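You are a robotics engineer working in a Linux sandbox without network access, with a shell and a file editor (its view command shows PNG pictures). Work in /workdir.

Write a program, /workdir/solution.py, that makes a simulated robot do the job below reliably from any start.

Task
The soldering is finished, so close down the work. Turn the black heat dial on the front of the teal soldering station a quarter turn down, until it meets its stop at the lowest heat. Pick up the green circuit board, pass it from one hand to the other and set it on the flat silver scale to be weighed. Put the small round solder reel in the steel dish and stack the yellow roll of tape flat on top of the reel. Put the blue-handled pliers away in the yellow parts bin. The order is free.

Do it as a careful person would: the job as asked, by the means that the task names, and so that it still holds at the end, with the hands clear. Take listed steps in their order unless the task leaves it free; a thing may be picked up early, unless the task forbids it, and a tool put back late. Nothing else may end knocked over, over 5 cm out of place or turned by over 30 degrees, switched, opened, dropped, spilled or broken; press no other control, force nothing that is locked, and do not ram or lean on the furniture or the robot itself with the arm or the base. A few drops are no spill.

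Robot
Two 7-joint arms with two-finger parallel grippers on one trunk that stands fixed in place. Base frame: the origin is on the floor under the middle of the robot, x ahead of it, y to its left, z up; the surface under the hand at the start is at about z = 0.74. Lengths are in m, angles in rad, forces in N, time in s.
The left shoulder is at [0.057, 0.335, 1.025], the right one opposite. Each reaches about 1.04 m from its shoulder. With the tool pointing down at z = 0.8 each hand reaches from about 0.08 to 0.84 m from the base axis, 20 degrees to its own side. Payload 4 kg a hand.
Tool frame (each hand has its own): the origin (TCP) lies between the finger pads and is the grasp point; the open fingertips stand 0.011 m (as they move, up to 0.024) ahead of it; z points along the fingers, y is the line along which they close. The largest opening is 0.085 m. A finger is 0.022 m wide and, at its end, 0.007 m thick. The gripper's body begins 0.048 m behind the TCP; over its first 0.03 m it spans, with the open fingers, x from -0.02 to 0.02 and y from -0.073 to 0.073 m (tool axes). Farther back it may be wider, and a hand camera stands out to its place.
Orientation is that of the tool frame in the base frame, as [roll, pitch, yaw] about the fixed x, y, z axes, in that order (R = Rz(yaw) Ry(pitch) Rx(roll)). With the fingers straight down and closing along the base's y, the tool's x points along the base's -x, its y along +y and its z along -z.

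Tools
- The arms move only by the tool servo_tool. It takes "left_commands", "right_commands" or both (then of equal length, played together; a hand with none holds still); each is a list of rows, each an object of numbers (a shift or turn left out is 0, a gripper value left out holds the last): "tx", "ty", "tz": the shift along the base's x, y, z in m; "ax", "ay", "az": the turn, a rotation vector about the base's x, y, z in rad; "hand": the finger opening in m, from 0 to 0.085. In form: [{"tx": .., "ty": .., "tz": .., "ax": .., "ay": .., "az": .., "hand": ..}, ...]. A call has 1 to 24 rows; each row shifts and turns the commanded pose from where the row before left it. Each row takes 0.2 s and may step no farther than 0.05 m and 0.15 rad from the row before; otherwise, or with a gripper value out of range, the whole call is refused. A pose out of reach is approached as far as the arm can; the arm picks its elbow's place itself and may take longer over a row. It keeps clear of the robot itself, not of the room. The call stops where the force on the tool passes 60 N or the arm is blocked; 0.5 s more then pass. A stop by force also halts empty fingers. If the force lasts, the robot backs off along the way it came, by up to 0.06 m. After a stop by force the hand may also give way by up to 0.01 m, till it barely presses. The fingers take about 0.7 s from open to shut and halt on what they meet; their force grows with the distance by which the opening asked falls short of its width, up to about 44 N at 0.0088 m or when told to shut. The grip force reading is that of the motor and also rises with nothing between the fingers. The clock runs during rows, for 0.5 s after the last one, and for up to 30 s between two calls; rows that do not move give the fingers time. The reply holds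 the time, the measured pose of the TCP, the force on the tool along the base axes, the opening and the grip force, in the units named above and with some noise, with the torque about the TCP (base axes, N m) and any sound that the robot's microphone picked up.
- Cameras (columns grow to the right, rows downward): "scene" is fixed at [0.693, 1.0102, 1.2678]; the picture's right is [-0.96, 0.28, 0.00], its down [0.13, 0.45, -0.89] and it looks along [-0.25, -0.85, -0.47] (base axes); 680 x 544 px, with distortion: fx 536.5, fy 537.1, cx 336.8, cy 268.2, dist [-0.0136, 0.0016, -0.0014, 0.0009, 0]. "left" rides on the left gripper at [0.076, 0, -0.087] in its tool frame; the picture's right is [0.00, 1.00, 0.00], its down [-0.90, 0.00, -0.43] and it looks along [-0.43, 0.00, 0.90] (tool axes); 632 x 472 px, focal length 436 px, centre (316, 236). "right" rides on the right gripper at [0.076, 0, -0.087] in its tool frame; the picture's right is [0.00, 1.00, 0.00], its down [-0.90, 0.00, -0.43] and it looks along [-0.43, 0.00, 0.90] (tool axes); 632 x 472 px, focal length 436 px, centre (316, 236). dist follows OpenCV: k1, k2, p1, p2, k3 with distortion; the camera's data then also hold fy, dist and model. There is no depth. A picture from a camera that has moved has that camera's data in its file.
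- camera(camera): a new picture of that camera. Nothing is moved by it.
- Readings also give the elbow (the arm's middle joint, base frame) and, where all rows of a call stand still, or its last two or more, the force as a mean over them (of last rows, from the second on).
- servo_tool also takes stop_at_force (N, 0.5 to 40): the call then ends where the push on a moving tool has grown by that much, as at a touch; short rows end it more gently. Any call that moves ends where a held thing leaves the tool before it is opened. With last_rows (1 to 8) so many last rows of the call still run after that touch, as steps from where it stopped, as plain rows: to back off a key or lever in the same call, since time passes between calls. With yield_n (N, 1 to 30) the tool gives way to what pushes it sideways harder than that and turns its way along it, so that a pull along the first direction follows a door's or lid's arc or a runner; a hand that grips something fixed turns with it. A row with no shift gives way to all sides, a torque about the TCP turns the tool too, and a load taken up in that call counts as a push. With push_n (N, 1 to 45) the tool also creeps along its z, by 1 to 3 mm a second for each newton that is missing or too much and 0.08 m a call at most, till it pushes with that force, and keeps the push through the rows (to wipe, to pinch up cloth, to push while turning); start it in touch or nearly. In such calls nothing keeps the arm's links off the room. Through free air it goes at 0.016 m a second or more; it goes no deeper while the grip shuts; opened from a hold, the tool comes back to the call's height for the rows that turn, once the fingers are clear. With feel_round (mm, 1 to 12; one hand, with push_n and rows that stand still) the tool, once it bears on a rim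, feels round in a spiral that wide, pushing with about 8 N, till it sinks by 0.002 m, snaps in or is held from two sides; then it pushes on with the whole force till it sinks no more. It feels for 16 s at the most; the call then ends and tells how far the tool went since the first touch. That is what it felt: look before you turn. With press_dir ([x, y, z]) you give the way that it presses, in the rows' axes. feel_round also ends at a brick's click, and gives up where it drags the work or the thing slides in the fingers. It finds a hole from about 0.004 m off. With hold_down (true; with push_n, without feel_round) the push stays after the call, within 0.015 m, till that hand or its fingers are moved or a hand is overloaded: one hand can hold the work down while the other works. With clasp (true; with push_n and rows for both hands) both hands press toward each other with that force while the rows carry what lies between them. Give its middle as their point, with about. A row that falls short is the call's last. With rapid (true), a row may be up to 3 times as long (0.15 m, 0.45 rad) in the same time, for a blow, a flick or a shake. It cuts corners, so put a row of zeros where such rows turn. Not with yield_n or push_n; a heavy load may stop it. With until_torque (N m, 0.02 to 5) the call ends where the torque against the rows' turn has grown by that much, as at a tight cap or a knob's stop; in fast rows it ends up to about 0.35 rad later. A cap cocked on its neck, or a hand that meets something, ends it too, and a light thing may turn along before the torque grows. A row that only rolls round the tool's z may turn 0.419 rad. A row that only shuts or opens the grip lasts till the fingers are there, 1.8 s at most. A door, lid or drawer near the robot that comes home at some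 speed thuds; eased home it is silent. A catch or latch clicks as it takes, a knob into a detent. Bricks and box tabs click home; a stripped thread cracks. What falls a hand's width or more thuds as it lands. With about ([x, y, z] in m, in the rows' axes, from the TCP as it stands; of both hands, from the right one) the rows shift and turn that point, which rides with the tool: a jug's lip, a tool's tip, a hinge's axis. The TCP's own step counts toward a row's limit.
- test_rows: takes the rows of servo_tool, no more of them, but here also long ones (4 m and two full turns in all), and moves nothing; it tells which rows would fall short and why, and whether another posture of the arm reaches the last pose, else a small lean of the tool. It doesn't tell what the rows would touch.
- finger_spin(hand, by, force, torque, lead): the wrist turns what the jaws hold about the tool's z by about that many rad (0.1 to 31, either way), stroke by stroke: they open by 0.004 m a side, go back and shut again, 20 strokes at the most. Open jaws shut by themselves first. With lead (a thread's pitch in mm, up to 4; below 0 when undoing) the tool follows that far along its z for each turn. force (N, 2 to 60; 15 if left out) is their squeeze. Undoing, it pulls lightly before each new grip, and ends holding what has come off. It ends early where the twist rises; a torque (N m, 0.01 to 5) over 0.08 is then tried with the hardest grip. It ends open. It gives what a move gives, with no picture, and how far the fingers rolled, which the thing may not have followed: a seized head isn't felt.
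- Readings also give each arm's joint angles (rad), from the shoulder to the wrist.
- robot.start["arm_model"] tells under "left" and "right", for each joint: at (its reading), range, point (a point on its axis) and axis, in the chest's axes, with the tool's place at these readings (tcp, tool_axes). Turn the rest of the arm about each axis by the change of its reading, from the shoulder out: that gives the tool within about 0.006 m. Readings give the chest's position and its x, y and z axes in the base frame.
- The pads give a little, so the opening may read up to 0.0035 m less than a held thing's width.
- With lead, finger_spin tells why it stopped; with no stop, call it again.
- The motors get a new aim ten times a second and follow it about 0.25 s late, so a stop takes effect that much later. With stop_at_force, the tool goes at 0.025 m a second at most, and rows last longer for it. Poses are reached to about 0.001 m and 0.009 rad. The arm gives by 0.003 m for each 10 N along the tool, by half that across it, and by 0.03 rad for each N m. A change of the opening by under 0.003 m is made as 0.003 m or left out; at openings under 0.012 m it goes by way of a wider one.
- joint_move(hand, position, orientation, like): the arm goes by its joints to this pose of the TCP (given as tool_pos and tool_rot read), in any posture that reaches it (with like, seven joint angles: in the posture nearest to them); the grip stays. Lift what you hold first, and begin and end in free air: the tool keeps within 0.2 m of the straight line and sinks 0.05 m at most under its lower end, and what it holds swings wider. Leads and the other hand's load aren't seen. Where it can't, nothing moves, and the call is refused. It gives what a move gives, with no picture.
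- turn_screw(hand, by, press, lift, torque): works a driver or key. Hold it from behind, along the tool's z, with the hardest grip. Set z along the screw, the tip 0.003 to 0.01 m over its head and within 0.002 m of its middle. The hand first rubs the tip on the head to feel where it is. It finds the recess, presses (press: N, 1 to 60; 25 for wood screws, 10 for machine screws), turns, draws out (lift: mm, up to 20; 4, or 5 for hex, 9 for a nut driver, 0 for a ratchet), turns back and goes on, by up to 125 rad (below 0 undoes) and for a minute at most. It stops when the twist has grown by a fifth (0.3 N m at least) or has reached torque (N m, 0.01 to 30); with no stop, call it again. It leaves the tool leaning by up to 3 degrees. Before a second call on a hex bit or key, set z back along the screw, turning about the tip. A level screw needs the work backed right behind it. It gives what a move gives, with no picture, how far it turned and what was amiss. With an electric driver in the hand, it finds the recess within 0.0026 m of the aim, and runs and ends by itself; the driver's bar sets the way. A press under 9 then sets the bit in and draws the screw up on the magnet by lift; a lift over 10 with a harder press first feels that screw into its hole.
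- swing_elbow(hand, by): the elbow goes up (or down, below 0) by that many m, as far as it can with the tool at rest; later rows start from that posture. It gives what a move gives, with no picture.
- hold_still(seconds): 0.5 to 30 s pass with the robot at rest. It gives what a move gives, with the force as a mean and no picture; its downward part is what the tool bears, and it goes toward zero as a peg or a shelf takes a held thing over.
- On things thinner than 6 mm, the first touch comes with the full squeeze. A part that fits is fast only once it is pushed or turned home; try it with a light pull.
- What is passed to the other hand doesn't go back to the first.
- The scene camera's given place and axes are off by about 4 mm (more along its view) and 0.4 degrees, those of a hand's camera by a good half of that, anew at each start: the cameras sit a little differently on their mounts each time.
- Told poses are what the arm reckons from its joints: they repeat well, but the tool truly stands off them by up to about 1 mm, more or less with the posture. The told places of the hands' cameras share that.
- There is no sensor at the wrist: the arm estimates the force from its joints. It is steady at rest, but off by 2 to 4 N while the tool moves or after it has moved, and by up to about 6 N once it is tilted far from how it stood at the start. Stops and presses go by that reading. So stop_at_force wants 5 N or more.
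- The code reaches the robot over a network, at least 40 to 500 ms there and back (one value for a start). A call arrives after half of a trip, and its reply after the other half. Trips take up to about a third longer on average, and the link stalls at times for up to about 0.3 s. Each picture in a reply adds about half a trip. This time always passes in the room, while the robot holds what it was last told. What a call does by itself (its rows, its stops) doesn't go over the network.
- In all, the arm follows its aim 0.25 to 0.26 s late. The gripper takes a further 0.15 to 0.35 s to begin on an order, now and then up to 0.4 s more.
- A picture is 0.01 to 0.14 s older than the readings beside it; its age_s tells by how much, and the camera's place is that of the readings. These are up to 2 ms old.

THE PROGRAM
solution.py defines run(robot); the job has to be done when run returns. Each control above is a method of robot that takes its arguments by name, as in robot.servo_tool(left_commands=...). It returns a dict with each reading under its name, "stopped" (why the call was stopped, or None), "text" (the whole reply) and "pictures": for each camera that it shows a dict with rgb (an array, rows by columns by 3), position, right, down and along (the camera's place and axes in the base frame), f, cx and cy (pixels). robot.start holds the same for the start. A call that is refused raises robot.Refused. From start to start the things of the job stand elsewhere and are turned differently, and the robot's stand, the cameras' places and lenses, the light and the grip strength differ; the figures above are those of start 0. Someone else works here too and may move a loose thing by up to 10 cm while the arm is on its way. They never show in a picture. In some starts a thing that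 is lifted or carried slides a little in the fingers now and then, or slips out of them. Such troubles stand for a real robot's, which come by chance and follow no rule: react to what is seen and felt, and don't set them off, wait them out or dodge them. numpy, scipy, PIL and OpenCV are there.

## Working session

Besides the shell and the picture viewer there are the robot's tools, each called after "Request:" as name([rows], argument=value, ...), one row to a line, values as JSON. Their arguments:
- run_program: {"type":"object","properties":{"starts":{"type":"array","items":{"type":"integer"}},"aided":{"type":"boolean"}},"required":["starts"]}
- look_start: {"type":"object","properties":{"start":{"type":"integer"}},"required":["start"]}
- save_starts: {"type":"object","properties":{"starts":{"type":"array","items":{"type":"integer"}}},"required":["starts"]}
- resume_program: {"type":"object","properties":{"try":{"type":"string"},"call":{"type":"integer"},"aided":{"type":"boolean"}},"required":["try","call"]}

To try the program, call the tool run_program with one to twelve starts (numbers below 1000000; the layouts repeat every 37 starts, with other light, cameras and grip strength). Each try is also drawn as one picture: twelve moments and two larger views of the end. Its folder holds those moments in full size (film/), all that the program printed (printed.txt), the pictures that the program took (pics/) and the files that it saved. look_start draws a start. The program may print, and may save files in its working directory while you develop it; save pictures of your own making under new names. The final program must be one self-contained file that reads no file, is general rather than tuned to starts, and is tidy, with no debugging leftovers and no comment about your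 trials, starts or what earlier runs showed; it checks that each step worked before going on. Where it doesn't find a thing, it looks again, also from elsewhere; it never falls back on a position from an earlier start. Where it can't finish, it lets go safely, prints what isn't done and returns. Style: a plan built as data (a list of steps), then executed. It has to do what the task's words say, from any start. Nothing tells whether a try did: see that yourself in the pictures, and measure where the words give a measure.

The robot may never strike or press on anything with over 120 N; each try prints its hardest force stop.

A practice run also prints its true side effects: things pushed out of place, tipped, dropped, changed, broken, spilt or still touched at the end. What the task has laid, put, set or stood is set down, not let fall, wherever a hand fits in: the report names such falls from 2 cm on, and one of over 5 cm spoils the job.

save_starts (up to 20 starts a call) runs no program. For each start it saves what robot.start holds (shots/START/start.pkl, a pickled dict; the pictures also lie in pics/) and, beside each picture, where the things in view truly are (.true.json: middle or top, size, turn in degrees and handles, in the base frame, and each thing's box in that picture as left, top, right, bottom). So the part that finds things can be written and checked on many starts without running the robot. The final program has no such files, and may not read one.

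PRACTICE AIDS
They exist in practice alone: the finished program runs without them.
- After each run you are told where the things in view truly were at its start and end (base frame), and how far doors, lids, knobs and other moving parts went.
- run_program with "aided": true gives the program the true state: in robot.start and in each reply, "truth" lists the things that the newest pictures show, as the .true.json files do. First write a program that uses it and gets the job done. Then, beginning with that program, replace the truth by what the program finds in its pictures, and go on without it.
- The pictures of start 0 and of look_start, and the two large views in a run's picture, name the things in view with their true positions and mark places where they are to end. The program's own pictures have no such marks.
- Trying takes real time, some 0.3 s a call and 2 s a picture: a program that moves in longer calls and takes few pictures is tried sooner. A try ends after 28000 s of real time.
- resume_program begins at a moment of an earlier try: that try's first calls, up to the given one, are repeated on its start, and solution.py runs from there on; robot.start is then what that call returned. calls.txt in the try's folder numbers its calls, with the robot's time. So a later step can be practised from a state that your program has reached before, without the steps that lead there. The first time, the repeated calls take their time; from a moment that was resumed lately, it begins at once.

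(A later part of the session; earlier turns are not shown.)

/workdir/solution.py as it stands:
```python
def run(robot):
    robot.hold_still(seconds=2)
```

View /workdir/dev/a.png

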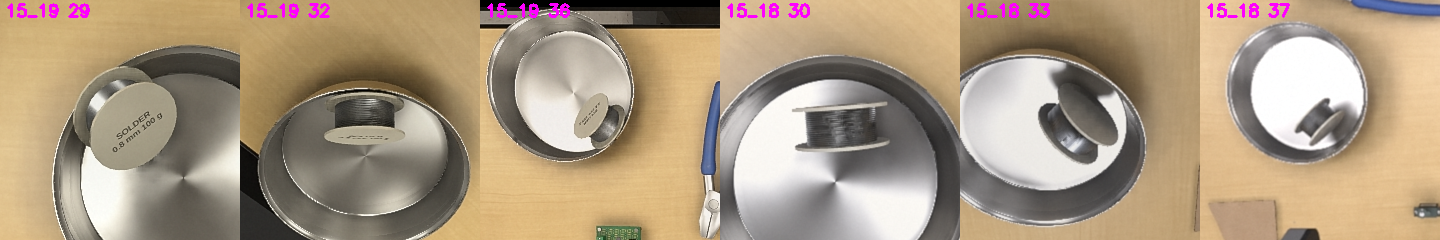

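```bash
cd /workdir/dev; ls -la; cat build.sh; wc -l p*.py; cat p1_head.py p2_shapes.py
```

```text
total 26236
drwxr-xr-x 3 agent agent    4096 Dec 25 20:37 .
drwxr-xr-x 8 agent agent    4096 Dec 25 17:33 ..
-rw-r--r-- 1 agent agent  487871 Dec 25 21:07 a.png
-rw-r--r-- 1 agent agent 2977364 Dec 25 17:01 b.png
-rw-r--r-- 1 agent agent     244 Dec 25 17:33 build.sh
-rw-r--r-- 1 agent agent    2251 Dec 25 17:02 common.py
-rw-r--r-- 1 agent agent     502 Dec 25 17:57 d1.py
-rw-r--r-- 1 agent agent     579 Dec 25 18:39 d2.py
-rw-r--r-- 1 agent agent     937 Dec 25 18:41 d3.py
-rw-r--r-- 1 agent agent     527 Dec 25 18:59 d4.py
-rw-r--r-- 1 agent agent     111 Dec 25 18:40 ed.py
-rw-r--r-- 1 agent agent  195163 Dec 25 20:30 ev.pkl
-rw-r--r-- 1 agent agent    2012 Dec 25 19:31 ev.py
-rw-r--r-- 1 agent agent    1635 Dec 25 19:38 ev2.py
-rw-r--r-- 1 agent agent   74934 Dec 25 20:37 final.py
-rw-r--r-- 1 agent agent 3105875 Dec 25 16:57 h.png
drwxr-xr-x 2 agent agent    4096 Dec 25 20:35 old
-rw-r--r-- 1 agent agent    3093 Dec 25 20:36 p1_head.py
-rw-r--r-- 1 agent agent    6442 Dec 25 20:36 p2_shapes.py
-rw-r--r-- 1 agent agent   15613 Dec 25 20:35 p3_vision.py
-rw-r--r-- 1 agent agent   12671 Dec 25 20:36 p4_arm.py
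-rw-r--r-- 1 agent agent   10988 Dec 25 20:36 p5_bench.py
-rw-r--r-- 1 agent agent   26127 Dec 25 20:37 p6_tasks.py
-rw-r--r-- 1 agent agent    4504 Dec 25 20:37 p9_dev.py
-rw-r--r-- 1 agent agent    2745 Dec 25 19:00 rp.py
-rw-r--r-- 1 agent agent     157 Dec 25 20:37 sc1.py
-rw-r--r-- 1 agent agent 5133446 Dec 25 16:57 scene0.png
-rw-r--r-- 1 agent agent 4863879 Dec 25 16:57 scene1.png
-rw-r--r-- 1 agent agent 4960880 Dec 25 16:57 scene2.png
-rw-r--r-- 1 agent agent 4852553 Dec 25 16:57 scene3.png
-rw-r--r-- 1 agent agent    2335 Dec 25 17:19 t1.py
-rw-r--r-- 1 agent agent    2532 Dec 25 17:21 t2.py
-rw-r--r-- 1 agent agent    1537 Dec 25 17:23 t3.py
-rw-r--r-- 1 agent agent     404 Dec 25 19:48 t4.py
-rw-r--r-- 1 agent agent     760 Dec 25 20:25 t5.py
-rw-r--r-- 1 agent agent    1004 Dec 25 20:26 t6.py
-rw-r--r-- 1 agent agent    1040 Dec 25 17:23 vt.py
-rw-r--r-- 1 agent agent     993 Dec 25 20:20 x1.py
-rw-r--r-- 1 agent agent    1260 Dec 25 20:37 x2.py
-rw-r--r-- 1 agent agent    2837 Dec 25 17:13 xlib.py
cd /workdir/dev; cat p1_head.py p2_shapes.py p3_vision.py p4_arm.py p5_bench.py p6_tasks.py > final.py
if [ "$1" = final ]; then cp final.py ../solution.py; else cat final.py p9_dev.py > ../solution.py; fi; python3 -m py_compile ../solution.py
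  118 p1_head.py
  126 p2_shapes.py
  314 p3_vision.py
  298 p4_arm.py
  236 p5_bench.py
  573 p6_tasks.py
   76 p9_dev.py
 1741 total
"""Close down a soldering bench with two arms.

The things are found in the hand cameras by fitting their shapes to colour and edges. Every step
of PLAN is carried out, checked by a fresh look, and tried again if the check fails.
"""
from dataclasses import dataclass, replace
from functools import partial
from itertools import product
from typing import Callable, NamedTuple

import cv2
import numpy as np
from scipy.spatial.transform import Rotation

BENCH = 0.74
X, Y, UP = np.eye(3)
MIRROR = np.array([1, -1, 1])
FULLY_OPEN = 0.085
deg = np.radians


class Trouble(Exception):
    """Something did not go as planned; the step may be tried again."""


class OutOfReach(Trouble):
    """An arm cannot get to a pose."""


class Dropped(Trouble):
    def __init__(self, thing, where):
        super().__init__(f"the {thing.name} slipped out of the fingers")
        self.thing, self.where = thing, where


# ------------------------------------------------------------------------------------- geometry

def turn(vector):
    return Rotation.from_rotvec(vector).as_matrix()


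def heading(angle):
    return np.array([np.cos(angle), np.sin(angle), 0.0])


def bearing(vector):
    return float(np.arctan2(vector[1], vector[0]))


def wrap(angle, period=2 * np.pi):
    return (angle + period / 2) % period - period / 2


def apart(a, b):
    """Horizontal distance."""
    return np.hypot(a[..., 0] - b[..., 0], a[..., 1] - b[..., 1])


def ramp(value, zero, one):
    return np.clip((value - zero) / (one - zero), 0.0, 1.0)


def steps(limit, step):
    """Evenly spaced values from -limit to limit, zero among them."""
    count = int(round(limit / step))
    return np.arange(-count, count + 1) * step


class Frame(NamedTuple):
    """A rigid pose, or a batch of them along the first axis."""
    pos: np.ndarray
    rot: np.ndarray

    def place(self, points):
        return points @ np.swapaxes(self.rot, -1, -2) + self.pos[..., None, :]

    def local(self, points):
        return (points - self.pos) @ self.rot

    def carry(self, other):
        return Frame(self.pos + self.rot @ other.pos, self.rot @ other.rot)

    def relative(self, other):
        return Frame(self.local(other.pos), self.rot.T @ other.rot)

    def nudged(self, twists, pivot):
        """Shifted by twists[..., :3] and turned by twists[..., 3:] about the pivot."""
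        spin = turn(twists[..., 3:])
        return Frame(pivot + spin @ (self.pos - pivot) + twists[..., :3], spin @ self.rot)

    def pick(self, index):
        return Frame(self.pos[index], self.rot[index])

    @property
    def yaw(self):
        return bearing(self.rot[:, 0])

    @property
    def slant(self):
        return float(np.arccos(np.clip(self.rot[2, 2], -1, 1)))


def upright(pos, yaw=0.0):
    return Frame(np.array(pos, float), turn(yaw * UP))


def shifts(*axes):
    return np.array([np.r_[axis, 0, 0, 0] for axis in axes]).reshape(-1, 6)


def turns(*axes):
    return np.array([np.r_[0, 0, 0, axis] for axis in axes]).reshape(-1, 6)


def box(xs, ys, zs):
    return np.array(list(product(xs, ys, zs)), float)


# ------------------------------------------------------------------------ shapes of the things
# A thing's frame lies in the middle of its underside, with x along its length.

def circle(radius, height, count=48):
    angle = np.linspace(0, 2 * np.pi, count + 1)
    return np.c_[radius * np.cos(angle), radius * np.sin(angle), np.full(count + 1, height)]


def loop(corners, spacing):
    """A closed line through the corners, with points about this far apart."""
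    corners = np.array(corners, float)
    pieces = [np.linspace(a, b, max(1, round(np.linalg.norm(b - a) / spacing)), endpoint=False)
              for a, b in zip(corners, np.roll(corners, -1, 0))]
    return np.vstack(pieces + [corners[:1]])


def rectangle(length, width, height, spacing, bevel=0.0):
    x, y = length / 2, width / 2
    half = [(x, bevel - y), (x, y - bevel), (x - bevel, y), (bevel - x, y)] if bevel else [
        (x, -y), (x, y)]
    return loop([(s * a, s * b, height) for s in (1, -1) for a, b in half], spacing)


@dataclass(frozen=True, eq=False)
class Thing:
    """What a thing looks like. Its lines run with its colour on their left."""
    name: str
    tint: str
    lines: tuple
    height: float
    margin: float               # how far beside its lines the colour is tested
    period: float = 0.0         # the turn after which it looks the same; 0 if it is round
    solid: bool = False         # its sides have its colour too
    patches: tuple = ()         # (tint, points) that it also shows
    width: float = 0.0          # between the fingers that hold it
    forms: tuple = ()           # other shapes that it can take

    def __post_init__(self):
        ends = np.concatenate([np.stack([line[:-1], line[1:]], 1) for line in self.lines])
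        edge = ends.mean(1)
        along = ends[:, 1] - ends[:, 0]
        outward = np.cross(along, UP)
        outward /= np.linalg.norm(outward, axis=1, keepdims=True)
        body = np.vstack([edge] + [points for _, points in self.patches])
        body = np.vstack([body, body * [1, 1, 0]])
        vars(self).update(ends=ends, edge=edge, outward=outward, body=body,
                          radius=float(np.hypot(*body[:, :2].T).max()))


def pliers(spread, forms=()):
    """The pliers with their two halves turned apart about the rivet by this angle."""
    profile = [(-0.086, 0.0160, 0.0250), (-0.076, 0.0143, 0.0269), (-0.052, 0.0147, 0.0274),
               (-0.028, 0.0134, 0.0266), (-0.010, 0.0110, 0.0248), (0.008, 0.0063, 0.0235),
               (0.016, 0.0085, 0.0210)]
    corners = [(x, inner, 0.008) for x, inner, _ in profile]
    corners += [(x, outer, 0.008) for x, _, outer in profile[::-1]]
    half = upright(np.zeros(3)).nudged(-spread / 2 * turns(UP)[0], 0.047 * X)
    handle = half.place(loop(corners, 0.009))
    jaw = half.place(box(np.linspace(0.04, 0.084, 5), (-0.005,), (0.012,)))
    return Thing("pliers", "blue", (handle, handle[::-1] * MIRROR), 0.016, 0.005, 2 * np.pi,
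                 patches=(("grey", np.vstack([jaw, jaw * MIRROR])),),
                 width=0.051 + 0.06 * spread, forms=forms)


BIN_HEIGHT, BIN_FLOOR = 0.11, 0.003
BIN_RIM = [(-0.1145, -0.0745, 0.11), (0.055, -0.0745, 0.11), (0.1145, -0.0745, 0.05),
           (0.1145, 0.0745, 0.05), (0.055, 0.0745, 0.11), (-0.1145, 0.0745, 0.11)]
DISH_FLOOR = 0.014
PCB_LEVEL = 0.0095

REEL = Thing("solder reel", "grey", (circle(0.026, 0.022),), 0.022, 0.004, width=0.052,
             patches=(("grey", circle(0.012, 0.022, 8)),))
TAPE = Thing("roll of tape", "yellow", (circle(0.031, 0.019, 40), circle(0.0203, 0.019, 24)[::-1]),
             0.019, 0.004, solid=True, width=0.062,
             patches=(("plain", circle(0.0175, 0.019, 12)),))
BOARD = Thing("circuit board", "green", (rectangle(0.07, 0.05, PCB_LEVEL, 0.004),), 0.023, 0.004,
              np.pi, width=0.05)
PLIERS = pliers(0.0, tuple(pliers(spread) for spread in deg(np.arange(2, 37, 2))))
DISH = Thing("steel dish", "steel", (circle(0.075, 0.042, 72),), 0.042, 0.007,
             patches=(("grey", np.vstack([circle(r, DISH_FLOOR, 12) for r in (0.04, 0.055)])),))
BIN = Thing("parts bin", "yellow", (loop(BIN_RIM, 0.01),), BIN_HEIGHT, 0.008, 2 * np.pi, True,
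            patches=(("yellow", rectangle(0.22, 0.14, 0.03, 0.03)),))
SCALE = Thing("scale", "grey", (rectangle(0.218, 0.168, 0.018, 0.01, 0.014),), 0.018, 0.008, np.pi,
              patches=(("grey", rectangle(0.13, 0.1, 0.018, 0.03)),))
STATION = Thing("soldering station", "teal", (rectangle(0.12, 0.108, 0.09, 0.008),), 0.092, 0.007,
                np.pi, True, patches=(("teal", rectangle(0.06, 0.09, 0.092, 0.02)),))
THINGS = (REEL, TAPE, BOARD, PLIERS, DISH, BIN, SCALE, STATION)


# ----------------------------------------------------------------- shape of a hand (tool frame)

def tip_reach(opening):
    """How far the fingertips stand ahead of the TCP; they swing forward as they close."""
    return np.sqrt(0.0575 ** 2 - (opening / 2 - 0.0057) ** 2) - 0.033


def finger_parts(opening):
    """Corners of the convex parts of both fingers."""
    gap, tip = opening / 2, tip_reach(opening)
    knuckle = 0.063 + 0.12 * opening
    links = [(gap - 0.001, tip - 0.038), (gap + 0.033, tip - 0.046), (knuckle, -0.074),
             (knuckle, -0.084), (0.01, -0.084)]
    parts = [box((-0.011, 0.011), (gap, gap + 0.0075), (tip, tip - 0.04)),
             box((-0.011, 0.011), (gap, gap + 0.0145), (tip - 0.007, tip - 0.04)),
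             np.array([(x, y, z) for x in (-0.019, 0.019) for y, z in links])]
    return parts + [part * MIRROR for part in parts]


HAND_BODY = np.vstack([
    box((0.064, 0.082, 0.1), (-0.017, 0.017), (-0.083, -0.116)),        # camera
    box((-0.054,), (-0.02, 0.02), (-0.084, -0.121)),                    # box opposite it
    box((0.082,), (-0.048, 0, 0.048), (-0.135, -0.172)),                # wrist module
    *[circle(0.042, z, 8) for z in (-0.1, -0.15, -0.2, -0.25, -0.31)]])


def pad_edges():
    """Edges of the open finger pads that stand out against the bench."""
    gap, tip = FULLY_OPEN / 2, tip_reach(FULLY_OPEN)
    lines = [np.linspace(a, b, 9) for a, b in (
        ((0.0092, gap + 0.006, tip - 0.0008), (0.0092, gap + 0.001, tip - 0.0008)),
        ((0.006, gap, tip), (-0.006, gap, tip)),
        ((-0.0108, gap, tip - 0.007), (-0.0108, gap, tip - 0.028)))]
    lines += [line[::-1] * MIRROR for line in lines]
    return np.concatenate([np.stack([line[:-1], line[1:]], 1) for line in lines])
```

```bash
cd /workdir/dev; cat p3_vision.py
```

```text
# --------------------------------------------------------------------------------------- vision

TINTS = {
    "grey": lambda r, b, v: ramp(np.hypot(r + 0.145, b - 0.3), 0.2, 0.11) * ramp(v, -1.5, -1.0),
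    "steel": lambda r, b, v: np.maximum(
        TINTS["grey"](r, b, v),
        ramp(np.hypot(r + 0.06, b - 0.12), 0.3, 0.2) * ramp(abs(v + 1.15), 0.75, 0.5)),
    "yellow": lambda r, b, v: ramp(b, -0.17, -0.33) * ramp(r, -0.25, -0.15),
    "plain": lambda r, b, v: ramp(b, -0.33, -0.17),
    "green": lambda r, b, v: ramp(r + 0.6 * b, -0.02, -0.11) * ramp(r, -0.13, -0.2)
    * ramp(b, 0.33, 0.25),
    "blue": lambda r, b, v: ramp(b, 0.45, 0.6) * ramp(r, -0.21, -0.28),
    "teal": lambda r, b, v: ramp(r, -0.28, -0.4) * ramp(b, 0.15, 0.27) * ramp(b, 0.58, 0.46),
    "finger": lambda r, b, v: ramp(v, -0.1, -0.4),
    "clutter": lambda r, b, v: np.maximum(ramp(np.hypot(r, b), 0.14, 0.22), ramp(v, -0.6, -0.9)),
}
TUMBLING = np.vstack([0.005 * shifts(X, Y, UP), 0.25 * turns(X, Y), 0.15 * turns(UP)])


class Sighting(NamedTuple):
    frame: Frame
    colour: float       # how well the colours match, up to 1
    edges: float        # the share of the visible outline that lies on an edge
    seen: float         # the share of the outline that is visible
    form: Thing

    @property
    def fit(self):
        return self.edges + 0.45 * self.colour if self.colour > 0.25 else 0.0

    @property
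    def merit(self):
        return self.fit + 0.2 * self.seen

    @property
    def plausible(self):
        """Good enough where the thing is expected."""
        return self.fit > 0.98

    @property
    def sure(self):
        """Good enough anywhere."""
        return self.fit > 1.08 + 0.8 * max(0.7 - self.seen, 0)

    @property
    def beyond_doubt(self):
        return self.fit > 1.27


class Finder:
    """Fits shapes to what one or more pictures show."""
    slack = 0.0006      # how far an edge may lie from where the shape puts it

    def snap(self, ends, tint, frame, freedom, reach):
        """Move a frame, by twists of about the sizes in freedom, till its outline lies on edges."""
        middles = ends.mean(1)
        pivot = frame.place(middles).mean(0)
        slack = max(1.0, self.slack * self.magnification(frame.place(middles)))
        amount, identity = np.zeros(len(freedom)), np.eye(len(freedom))
        for width in np.maximum([reach, reach, reach / 2, 0, 0], 1.5 + 1.5 * slack):
            outline = frame.nudged(amount @ freedom, pivot).place(ends)
            middle, normal, offset, weight, clear = self.edge_offsets(outline, tint, width)
            probes = frame.nudged((amount + 0.01 * identity) @ freedom, pivot)
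            slope = 100 * ((self.pixels(probes.place(middles)) - middle) * normal).sum(-1).T
            step = np.zeros(len(freedom))
            for scale in (width, width / 2, width / 4, width / 4):
                trust = weight / (1 + ((offset - slope @ step) / scale) ** 2) ** 2 / 4
                step = np.linalg.solve(slope.T * trust @ slope + identity,
                                       slope.T * trust @ offset - amount)
            amount += step
        fitting = weight * ramp(abs(offset - slope @ step), 2 * slack, slack)
        return frame.nudged(amount @ freedom, pivot), fitting.sum() / (clear.sum() + 1)

    def scores(self, thing, frames, least_seen):
        """A quick rating of many candidate frames, by colour alone."""
        scores = [np.zeros(0)]
        for start in range(0, len(frames.pos), 4000):
            match, seen = self.colour_match(thing, frames.pick(slice(start, start + 4000)), 2)
            scores.append(match * (seen >= least_seen) * (0.7 + 0.3 * seen))
        return np.concatenate(scores)

    def fits(self, thing, frames, freedom, least_seen):
        """A few distinct candidates with a good rating, snapped to the edges."""
        scores, sightings = self.scores(thing, frames, least_seen), []
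        while len(sightings) < 4 and scores.max(initial=0) > 0.1:
            rough = frames.pick(scores.argmax())
            near = np.linalg.norm(frames.pos - rough.pos, axis=1) < 2 * thing.margin
            scores[near & (abs(frames.rot - rough.rot).max((1, 2)) <= 0.3)] = 0
            reach = np.clip(thing.margin * self.magnification(rough.pos[None]), 4, 14)
            frame, edges = self.snap(thing.ends, thing.tint, rough, freedom, reach)
            match, seen = self.colour_match(thing, frame)
            sightings.append(Sighting(frame, float(match), float(edges), float(seen), thing))
        return sightings

    def best_fit(self, thing, frames, freedom, least_seen):
        """The best sighting, in any of the thing's forms; None if no candidate is in view."""
        sightings = []
        for form in (thing, *thing.forms):
            if not any(sighting.beyond_doubt for sighting in sightings):
                sightings += self.fits(form, frames, freedom, least_seen)
        return best_of(sightings)

    def candidates(self, thing, spots):
        """Upright frames, at every turn, on those spots that show some of the thing's colour."""
        probes = circle(0.6 * thing.radius, thing.edge[:, 2].mean(), 9)
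        if thing is PLIERS:
            probes = circle(0.045, 0.008, 36)
        share = self.visible_tint(thing.tint, spots[:, None] + probes)
        spots = spots[share > {PLIERS: 0.04, TAPE: 0.1}.get(thing, 0.3)]
        count = max(1, int(thing.period * thing.radius / (1.6 * thing.margin)))
        rots = turn(np.outer(np.arange(count) * thing.period / count, UP))
        return Frame(np.repeat(spots, count, 0), np.tile(rots, (len(spots), 1, 1)))

    def find(self, thing, near, radius, ground, least_seen):
        """Look for an upright thing around a place; ground gives the level of spots."""
        spots = spots_around(near, radius, thing.margin * (1.25 if thing.period else 0.9), [BENCH])
        spots[:, 2] = ground(spots)
        return self.best_fit(thing, self.candidates(thing, spots), sliding(thing), least_seen)

    def find_tumbled(self, thing, near, radius, least_seen):
        """Look for a thing that may lie aslant or on top of others, narrowing down by rounds."""
        levels = BENCH + np.arange(0, 0.12 if thing is PLIERS else 0.06, 0.012)
        rough = self.candidates(thing, spots_around(near, radius, 2 * thing.margin, levels))
        scatter = np.random.default_rng(0).normal(size=(4, 60, 60, 6)) * TUMBLING.sum(0)
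        sightings = []
        for form in (thing, *thing.forms[3::5]):
            frames = rough
            for twists in scatter * np.array([1, 1, 0.5, 0.25])[:, None, None, None]:
                best = np.argsort(-self.scores(form, frames, least_seen))[:len(twists)]
                if not len(best):
                    return None
                batches = [frame.nudged(twist, frame.place(form.edge).mean(0))
                           for frame, twist in zip(map(frames.pick, best), twists)]
                frames = Frame(*map(np.concatenate, zip(*batches)))
            sightings += self.fits(form, frames, TUMBLING, least_seen)
        best = best_of(sightings)
        return best and self.best_fit(thing, best.frame.pick(None), TUMBLING, least_seen)


class View(Finder):
    """A hand camera's picture: log red/green, blue/green and brightness, relative to the bench."""

    def __init__(self, picture, tool, wood=None):
        self.tool = tool
        self.camera = Frame(np.array(picture["position"], float),
                            np.array([picture[k] for k in ("right", "down", "along")], float).T)
        self.focal = np.array([picture["f"], picture.get("fy", picture["f"])])
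        self.centre = np.array([picture["cx"], picture["cy"]], float)
        light = np.log(cv2.GaussianBlur(picture["rgb"].astype(np.float32), (0, 0), 0.9) + 4)
        colour = light - light[..., 1:2] * np.float32([1, 0, 1])
        colour = colour[..., [0, 2, 1]]
        self.wood = self.bench_colour(colour[::3, ::3].reshape(-1, 3), wood)
        self.colour = (colour - self.wood).astype(np.float32)
        self.clear = np.zeros(colour.shape[:2], np.float32)
        self.clear[2:-2, 2:-2] = 1
        self.tints = {}

    @staticmethod
    def bench_colour(pixels, known):
        red, blue, value = pixels.T
        if known is None:
            return np.median(pixels[(red > -0.03) & (abs(blue + 0.38) < 0.27) & (value > 4.3)], 0)
        wooden = (np.hypot(red - known[0], blue - known[1]) < 0.08) & (value > known[2] - 0.8)
        return np.median(pixels[wooden], 0) if wooden.mean() > 0.1 else known

    def pixels(self, points):
        local = self.camera.local(points)
        return local[..., :2] / np.maximum(local[..., 2:], 0.005) * self.focal + self.centre

    def magnification(self, points):
        """Pixels to the metre at these points."""
        return self.focal[0] / np.median(np.linalg.norm(points - self.camera.pos, axis=1))

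    @staticmethod
    def read(layer, pixels):
        flat = pixels.reshape(-1, 2).astype(np.float32)
        grid = np.pad(flat, ((0, -len(flat) % 1024), (0, 0))).reshape(-1, 1024, 2)
        values = cv2.remap(layer, grid, None, cv2.INTER_LINEAR)
        return values.reshape(-1, *layer.shape[2:])[:len(flat)].reshape(
            pixels.shape[:-1] + layer.shape[2:])

    def tint(self, name):
        if name not in self.tints:
            share = TINTS[name](*cv2.split(self.colour)).astype(np.float32)
            if name == "green":     # copper rings pierce it
                share = cv2.morphologyEx(share, cv2.MORPH_CLOSE, np.ones((9, 9)))
            self.tints[name] = share
        return self.tints[name]

    def silhouette(self, points, grow):
        mask = np.zeros(self.clear.shape, np.uint8)
        hull = cv2.convexHull(np.clip(self.pixels(points), -5000, 5000).astype(np.int32))
        cv2.fillConvexPoly(mask, hull, 1)
        cv2.polylines(mask, [hull], True, 1, 2 * grow + 1)
        return mask > 0

    def hide(self, points, grow=5):
        self.clear[self.silhouette(points, grow)] = 0

    def visible_tint(self, name, points):
        return self.read(self.tint(name) * self.clear, self.pixels(points)).mean(-1)

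    def mean_tint(self, name, points):
        pixels = self.pixels(points)
        clear = self.read(self.clear, pixels)
        return ((self.read(self.tint(name), pixels) * clear).sum(-1) + 0.005) / (clear.sum(-1) + 0.01)

    def colour_match(self, thing, frames, stride=1):
        """How well a thing's colour stops at its outline, and how much of that is in view."""
        edge, beside = thing.edge[::stride], thing.margin * thing.outward[::stride]
        inner, outer = (self.pixels(frames.place(edge + s * beside)) for s in (-1, 1))
        clear = self.read(self.clear, inner) * self.read(self.clear, outer)
        inside, outside = (self.read(self.tint(thing.tint), p) for p in (inner, outer))
        if thing.solid:
            foot = self.pixels(frames.place((edge + beside) * [1, 1, 0]))
            hidden = 1 - self.read(self.clear, foot)
            outside = np.minimum(outside, self.read(self.tint(thing.tint), foot) + hidden)
        if thing.tint in ("grey", "steel"):     # these may lie on their like
            contrast = self.read(self.colour, inner) - self.read(self.colour, outer)
            outside *= ramp(np.linalg.norm(contrast * [3, 3, 1], axis=-1), 0.25, 0.05)
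        match = (inside * (1 - outside) * clear).sum(-1) / (clear.sum(-1) + 1)
        for name, points in thing.patches:
            match *= 0.3 + 0.7 * self.mean_tint(name, frames.place(points))
        return match, clear.mean(-1)

    def edge_offsets(self, ends, tint, reach):
        """For each piece of an outline: its middle, normal, and the nearby edge's offset and weight."""
        ends = self.pixels(ends)
        middle, along = ends.mean(1), ends[:, 1] - ends[:, 0]
        normal = np.c_[-along[:, 1], along[:, 0]] / (np.hypot(*along.T)[:, None] + 1e-9)
        offsets = steps(reach + 3, 0.5)
        line = middle[:, None] + offsets[:, None] * normal[:, None]
        colour, share = self.read(self.colour, line), self.read(self.tint(tint), line)
        contrast = np.linalg.norm((colour[:, 8:-4] - colour[:, 4:-8]) * [2, 2, 1], axis=-1)
        strength = contrast / (contrast + 0.15) * (0.25 + 0.75 * share[:, :-12])
        offsets = offsets[6:-6]
        best = (strength * (1 - 0.6 * share[:, 12:]) * (1 - 0.3 * (offsets / reach) ** 2)).argmax(1)
        near = abs(offsets - offsets[best, None]) <= 1.5
        sharp = near * contrast ** 3 + 1e-12
        rows = np.arange(len(ends))
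        clear = self.read(self.clear, line[:, 3:-3]).min(1) > 0.99
        if tint != "grey":
            strength *= 1 - 0.6 * share[:, 12:]
        weight = ramp(contrast[rows, best], 0.04, 0.1) * ramp(strength[rows, best], 0.02, 0.2)
        return middle, normal, (sharp * offsets).sum(1) / sharp.sum(1), weight * clear, clear


class Stereo(Finder):
    """Views from different sides, used as one; together they tell height and slant."""
    slack = 0.001

    def __init__(self, views):
        self.views = views

    def pixels(self, points):
        return np.concatenate([view.pixels(points) for view in self.views], -2)

    def magnification(self, points):
        return np.mean([view.magnification(points) for view in self.views])

    def visible_tint(self, name, points):
        return np.min([view.visible_tint(name, points) for view in self.views], 0)

    def colour_match(self, thing, frames, stride=1):
        match, seen = zip(*(view.colour_match(thing, frames, stride) for view in self.views))
        return np.mean(match, 0), np.min(seen, 0)

    def edge_offsets(self, ends, tint, reach):
        parts = zip(*(view.edge_offsets(ends, tint, reach) for view in self.views))
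        return [np.concatenate(part) for part in parts]


def best_of(sightings):
    return max(filter(None, sightings), key=lambda sighting: sighting.merit, default=None)


def preferring(expected, search):
    """The sighting that was expected, unless a search finds a clearly better one."""
    other = None if expected and expected.beyond_doubt else search()
    expected = expected if expected and expected.plausible else None
    if other and other.sure and (not expected or other.merit > expected.merit + 0.08):
        return other
    return expected


def spots_around(middle, radius, spacing, levels):
    span = steps(radius, spacing)
    spots = box(middle[0] + span, middle[1] + span, levels)
    return spots[apart(spots, middle) <= radius]


def sliding(thing):
    """The ways in which a thing can move on a flat top."""
    ways = [0.01 * shifts(X, Y), 0.001 * shifts(UP)]
    return np.vstack(ways + [0.2 * turns(UP)] if thing.period else ways)


def mount_error(views):
    """Where a hand's camera truly sits, relative to its given place, from how its pads appear."""
    ends, errors = pad_edges(), []
    span = steps(0.007, 0.001)
    for view in views:
        tool = view.tool
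        middle, normal, *_ = view.edge_offsets(tool.place(ends), "finger", 3)
        tried = tool.nudged(box(span, span, span) @ shifts(*view.camera.rot.T), tool.pos)
        pixels = view.pixels(tried.place(ends.mean(1)))
        inner, outer = (view.read(view.colour, pixels + s * normal)[..., 2] for s in (-2.5, 2.5))
        rough = tried.pick(np.clip(outer - inner, 0, 0.6).sum(1).argmax())
        pads, support = view.snap(ends, "finger", rough, 0.01 * shifts(*view.camera.rot.T), 4)
        if support > 0.6:
            errors.append((tool.pos - pads.pos) @ view.camera.rot)
    return np.median(errors, 0) if errors else np.zeros(3)
```

```bash
cd /workdir/dev; cat p4_arm.py
```

```text
# ----------------------------------------------------------------------------------------- arms

WRIST_LENGTH = 0.3095           # from the wrist's middle to the TCP
STRETCH = (0.254, 0.726)        # usable distances from shoulder to wrist
UPPER_ARM, FOREARM = 0.421, 0.314
WRIST_BIAS = 0.35               # the wrist's roll that comes from the elbow standing outward
PARKING = np.array([0.42, 0.6, 1.1])
EASY_JOINTS = [-0.9, 0.4, -0.4, 1.4, 0.15, 1.4, 0.0]
TRAVEL_HEIGHT = 0.94
FINGER_ROOM = 0.0145            # how far beyond a thing's width the fingers open
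SQUEEZE = 0.012                 # how far under a thing's width the fingers are told to close


@dataclass(frozen=True, eq=False)
class Pose:
    """A pose of the TCP. With no tilt or roll the fingers point down.

    yaw is the bearing of the camera's side and counts whole turns of the wrist;
    tilt swings the fingers toward that side, roll swings them along their closing line.
    """
    pos: np.ndarray
    yaw: float
    tilt: float = 0.0
    roll: float = 0.0

    @property
    def frame(self):
        angles = [self.yaw, -self.tilt, np.pi + self.roll]
        return Frame(self.pos, Rotation.from_euler("ZYX", angles).as_matrix())

    def shifted(self, shift):
        return replace(self, pos=self.pos + shift)

    def at_height(self, height):
        return self.shifted((height - self.pos[2]) * UP)

    def toward(self, other, share):
        return Pose(*(a + (b - a) * share for a, b in zip(vars(self).values(), vars(other).values())))

    def turn_to(self, other):
        return abs(other.yaw - self.yaw) + np.hypot(other.tilt - self.tilt, other.roll - self.roll)


def lean(up):
    """Tilt and roll of a tool in whose axes this vector points up."""
    return float(np.arcsin(np.clip(up[0], -1, 1))), float(np.arctan2(-up[1], -up[2]))


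def pose_of(frame, yaw=0.0):
    """The pose of a tool frame, counting whole turns so as to come nearest to this yaw."""
    return Pose(frame.pos, yaw + wrap(frame.yaw - yaw), *lean(frame.rot[2]))


def tool_with(point, at, yaw, tilt=0.0, roll=0.0):
    """The pose in which a point of the tool frame lies at a place."""
    pose = Pose(np.array(at, float), yaw, tilt, roll)
    return pose.shifted(-pose.frame.rot @ point)


class Link:
    """The robot and its newest readings."""

    def __init__(self, robot):
        self.robot, self.readings = robot, robot.start

    def call(self, tool, **arguments):
        try:
            reply = getattr(self.robot, tool)(**arguments)
        except self.robot.Refused as refusal:
            raise Trouble(f"{tool} was refused: {refusal}") from refusal
        if "left_tool_pos" in reply:
            self.readings = reply
        return reply


class Arm:
    def __init__(self, link, name, side):
        self.link, self.name, self.side = link, name, side
        start = link.robot.start
        self.shoulder = np.add(start["chest position"], start["arm_model"][name]["point"][1])
        self.yaw = self.yaw_by_joints()
        self.mount = np.zeros(3)    # correction of the camera's place, in its own axes
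        self.wood = None            # the bench's colour in its camera
        self.load = None            # the thing that it holds ...
        self.hold = None            # ... and that thing's frame in the tool frame

    def reading(self, key):
        return self.link.readings[f"{self.name}_{key}"]

    def yaw_by_joints(self):
        roll = self.reading("joint angles")[6] + WRIST_BIAS
        return bearing(self.tool.pos - self.shoulder) - self.side * roll

    @property
    def twisted(self):
        """Whether shoulder or wrist have swung over, so that joints may run into their ends."""
        joints = self.reading("joint angles")
        return max(abs(joints[2]), abs(joints[4])) > 1.5 or joints[5] < 0

    @property
    def tool(self):
        rot = Rotation.from_euler("xyz", self.reading("tool_rot")).as_matrix()
        return Frame(np.array(self.reading("tool_pos"), float), rot)

    @property
    def pose(self):
        return pose_of(self.tool, self.yaw)

    @property
    def opening(self):
        return self.reading("grip_width")

    @property
    def carried(self):
        return self.tool.carry(self.hold)

    def to_wrist(self, pose):
        return pose.pos - WRIST_LENGTH * pose.frame.rot[:, 2] - self.shoulder

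    def spin(self, pose):
        """How far the wrist is turned from the middle of its range."""
        return pose.yaw - bearing(pose.pos - self.shoulder) + self.side * WRIST_BIAS

    def bend(self, pose):
        """The angle between forearm and tool, with the elbow up."""
        wrist = self.to_wrist(pose)
        stretch = np.linalg.norm(wrist)
        slope = np.arcsin(wrist[2] / stretch) - np.arccos(
            (FOREARM ** 2 + stretch ** 2 - UPPER_ARM ** 2) / (2 * FOREARM * stretch))
        forearm = np.cos(slope) * heading(bearing(wrist)) + np.sin(slope) * UP
        return np.arccos(forearm @ pose.frame.rot[:, 2])

    def strain(self, pose):
        """0 for an easy pose, more near the arm's limits, infinite beyond them."""
        wrist, spin = self.to_wrist(pose), abs(self.spin(pose))
        stretch = np.linalg.norm(wrist)
        if not (STRETCH[0] <= stretch <= STRETCH[1] and spin < 3.0):
            return np.inf
        elbow_over_shoulder = ramp(np.linalg.norm(wrist - UPPER_ARM * UP), 0.37, 0.3)
        return float(ramp(stretch, 0.69, STRETCH[1]) + ramp(stretch, 0.28, STRETCH[0])
                     + 3 * ramp(spin, 2.1, 3.0) + 3 * ramp(self.bend(pose), deg(108), deg(120))
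                     + 0.6 * elbow_over_shoulder)

    def effort(self, pose):
        return self.strain(pose) + 0.1 * self.pose.turn_to(pose)

    def unwound(self, pose):
        """The same pose without whole turns of the wrist."""
        return replace(pose, yaw=pose.yaw - self.spin(pose) + wrap(self.spin(pose)))

    def within_reach(self, pose):
        """The pose, drawn toward or away from the shoulder as far as the arm needs."""
        wrist = self.to_wrist(pose)
        out = np.hypot(*wrist[:2])
        limits = np.sqrt(np.maximum(np.square(STRETCH) - wrist[2] ** 2, 0))
        return pose.shifted((np.clip(out, *limits) - out) * heading(bearing(wrist)))

    def line(self, start, goal, shift, angle, ease=False):
        """Poses from start to goal, no farther apart than this shift and angle."""
        length = max(np.linalg.norm(goal.pos - start.pos) / shift, start.turn_to(goal) / angle)
        count = max(1, int(np.ceil(length * (1.5 if ease else 1))))
        shares = np.arange(1, count) / count
        shares = shares ** 2 * (3 - 2 * shares) if ease else shares
        return [self.within_reach(start.toward(goal, share)) for share in shares] + [goal]

    def path(self, goals, shift, angle, ease=False):
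        poses = [self.pose]
        for goal in goals:
            poses += self.line(poses[-1], goal, shift, angle, ease)
        return poses

    @staticmethod
    def rows(poses):
        frames = [pose.frame for pose in poses]
        moves = [np.r_[b.pos - a.pos, Rotation.from_matrix(b.rot @ a.rot.T).as_rotvec()]
                 for a, b in zip(frames, frames[1:])]
        return [dict(zip(("tx", "ty", "tz", "ax", "ay", "az"), move.tolist())) for move in moves]

    def can_follow(self, goals):
        for coarse in (1, 1.5, 2, 3, 4, 8):
            rows = self.rows(self.path(goals, 0.1 * coarse, 0.4 * min(coarse, 4)))
            if len(rows) <= 24:
                break
        try:
            reply = self.link.call("test_rows", **{f"{self.name}_commands": rows[:24]})
        except Trouble:
            return False
        return f"{self.name} hand would fall short" not in reply

    def send(self, rows, **options):
        reply = self.link.call("servo_tool", **{f"{self.name}_commands": rows}, **options)
        return reply["stopped"]

    def check_load(self, stopped=None):
        lost = "left the tool" in (stopped or "")
        if self.load and (lost or self.opening < self.load.width - 0.7 * SQUEEZE):
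            thing, where, self.load = self.load, self.carried.pos, None
            raise Dropped(thing, where)

    def play(self, poses, opening=None, **options):
        """Run through poses; the reason of an early stop, or None."""
        fine = poses[:1]
        for pose in poses[1:]:
            parts = int(np.linalg.norm(pose.pos - fine[-1].pos) / 0.049) + 1
            fine += [fine[-1].toward(pose, (k + 1) / parts) for k in range(parts)]
        rows = self.rows(fine)
        if opening is not None:
            rows[0]["hand"] = float(opening)
        for first in range(0, len(rows), 24):
            stopped = self.send(rows[first:first + 24], **options)
            last = fine[first:first + 25]
            self.yaw = (last[0].yaw + last[-1].yaw) / 2
            self.yaw = self.pose.yaw
            self.check_load(stopped)
            if stopped:
                return stopped
        return None

    def move(self, *goals, opening=None, pace=1.0):
        gentle = self.load is not None
        shift, angle = (0.035, 0.11) if gentle else (0.045, 0.14)
        stopped = self.play(self.path(goals, pace * shift, angle, gentle), opening)
        pose = self.pose
        if stopped:
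            raise Trouble(f"the {self.name} arm was stopped: {stopped}")
        if np.linalg.norm(pose.pos - goals[-1].pos) > 0.008 or pose.turn_to(goals[-1]) > 0.08:
            raise OutOfReach(f"the {self.name} arm does not reach its place")

    def creep(self, goal, near, force=7.0, step=0.004):
        """Go slowly toward the goal till something resists; how far it stays short of the goal.

        The force reading wavers, so a stop that is not near the goal has to come twice.
        """
        short = np.inf
        for _ in range(4):
            stopped = self.play(self.path([goal], step, 0.03), stop_at_force=force)
            before, short = short, float(np.linalg.norm(goal.pos - self.tool.pos))
            if not stopped or short < near or before - short < 0.003:
                break
        return short

    def set_fingers(self, opening):
        self.send([{"hand": float(np.clip(opening, 0, FULLY_OPEN))}])

    def route(self, goal):
        """Up, across and down: the way of an empty hand."""
        here = self.pose
        if apart(here.pos, goal.pos) < 0.025 and here.turn_to(goal) < 0.3:
            return [goal]
        rise = [here.at_height(TRAVEL_HEIGHT)] * int(here.pos[2] < TRAVEL_HEIGHT - 0.005)
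        over = [goal.at_height(TRAVEL_HEIGHT)] * int(goal.pos[2] < TRAVEL_HEIGHT - 0.005)
        return [self.within_reach(pose) for pose in rise + over] + [goal]

    def travel(self, goal, opening=None):
        route = self.route(goal)
        opening = None if self.load else opening
        if opening is not None and self.tool.pos[2] < TRAVEL_HEIGHT - 0.05 and len(route) > 1:
            self.move(route.pop(0))
        self.move(*route, opening=opening)

    def roam(self, goal):
        """Travel to a pose high above the bench, or as near to it as the arm gets."""
        try:
            self.travel(goal, FULLY_OPEN)
        except OutOfReach:
            if self.tool.pos[2] < min(TRAVEL_HEIGHT, goal.pos[2]) - 0.02:
                raise

    def park(self):
        """Go up and out to the arm's own side, into a posture that leaves all joints room."""
        place = PARKING * [1, self.side, 1]
        level = Pose(place, bearing(place - self.shoulder) - self.side * WRIST_BIAS)
        if np.linalg.norm(self.tool.pos - place) > 0.02:
            self.roam(replace(level, yaw=level.yaw + np.clip(self.spin(self.pose), -1.2, 1.2)))
        if (self.twisted or np.linalg.norm(self.tool.pos - place) > 0.02) and not self.load:
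            angles = Rotation.from_matrix(level.frame.rot).as_euler("xyz")
            self.link.call("joint_move", hand=self.name, position=place.tolist(),
                           orientation=angles.tolist(), like=EASY_JOINTS)
            self.yaw = self.yaw_by_joints()

    def raw_view(self, reply=None):
        reply = reply or self.link.call("camera", camera=self.name)
        view = View(reply["pictures"][self.name], self.tool, self.wood)
        if self.wood is None:
            self.wood = view.wood
        return view

    def adjust(self, view, opening):
        """Correct the view's camera place and mask the fingers in it."""
        view.camera = Frame(view.camera.pos + view.camera.rot @ self.mount, view.camera.rot)
        for part in finger_parts(opening):
            view.hide(view.tool.place(part), 3)
        return view

    def look(self):
        return self.adjust(self.raw_view(), self.opening)
```

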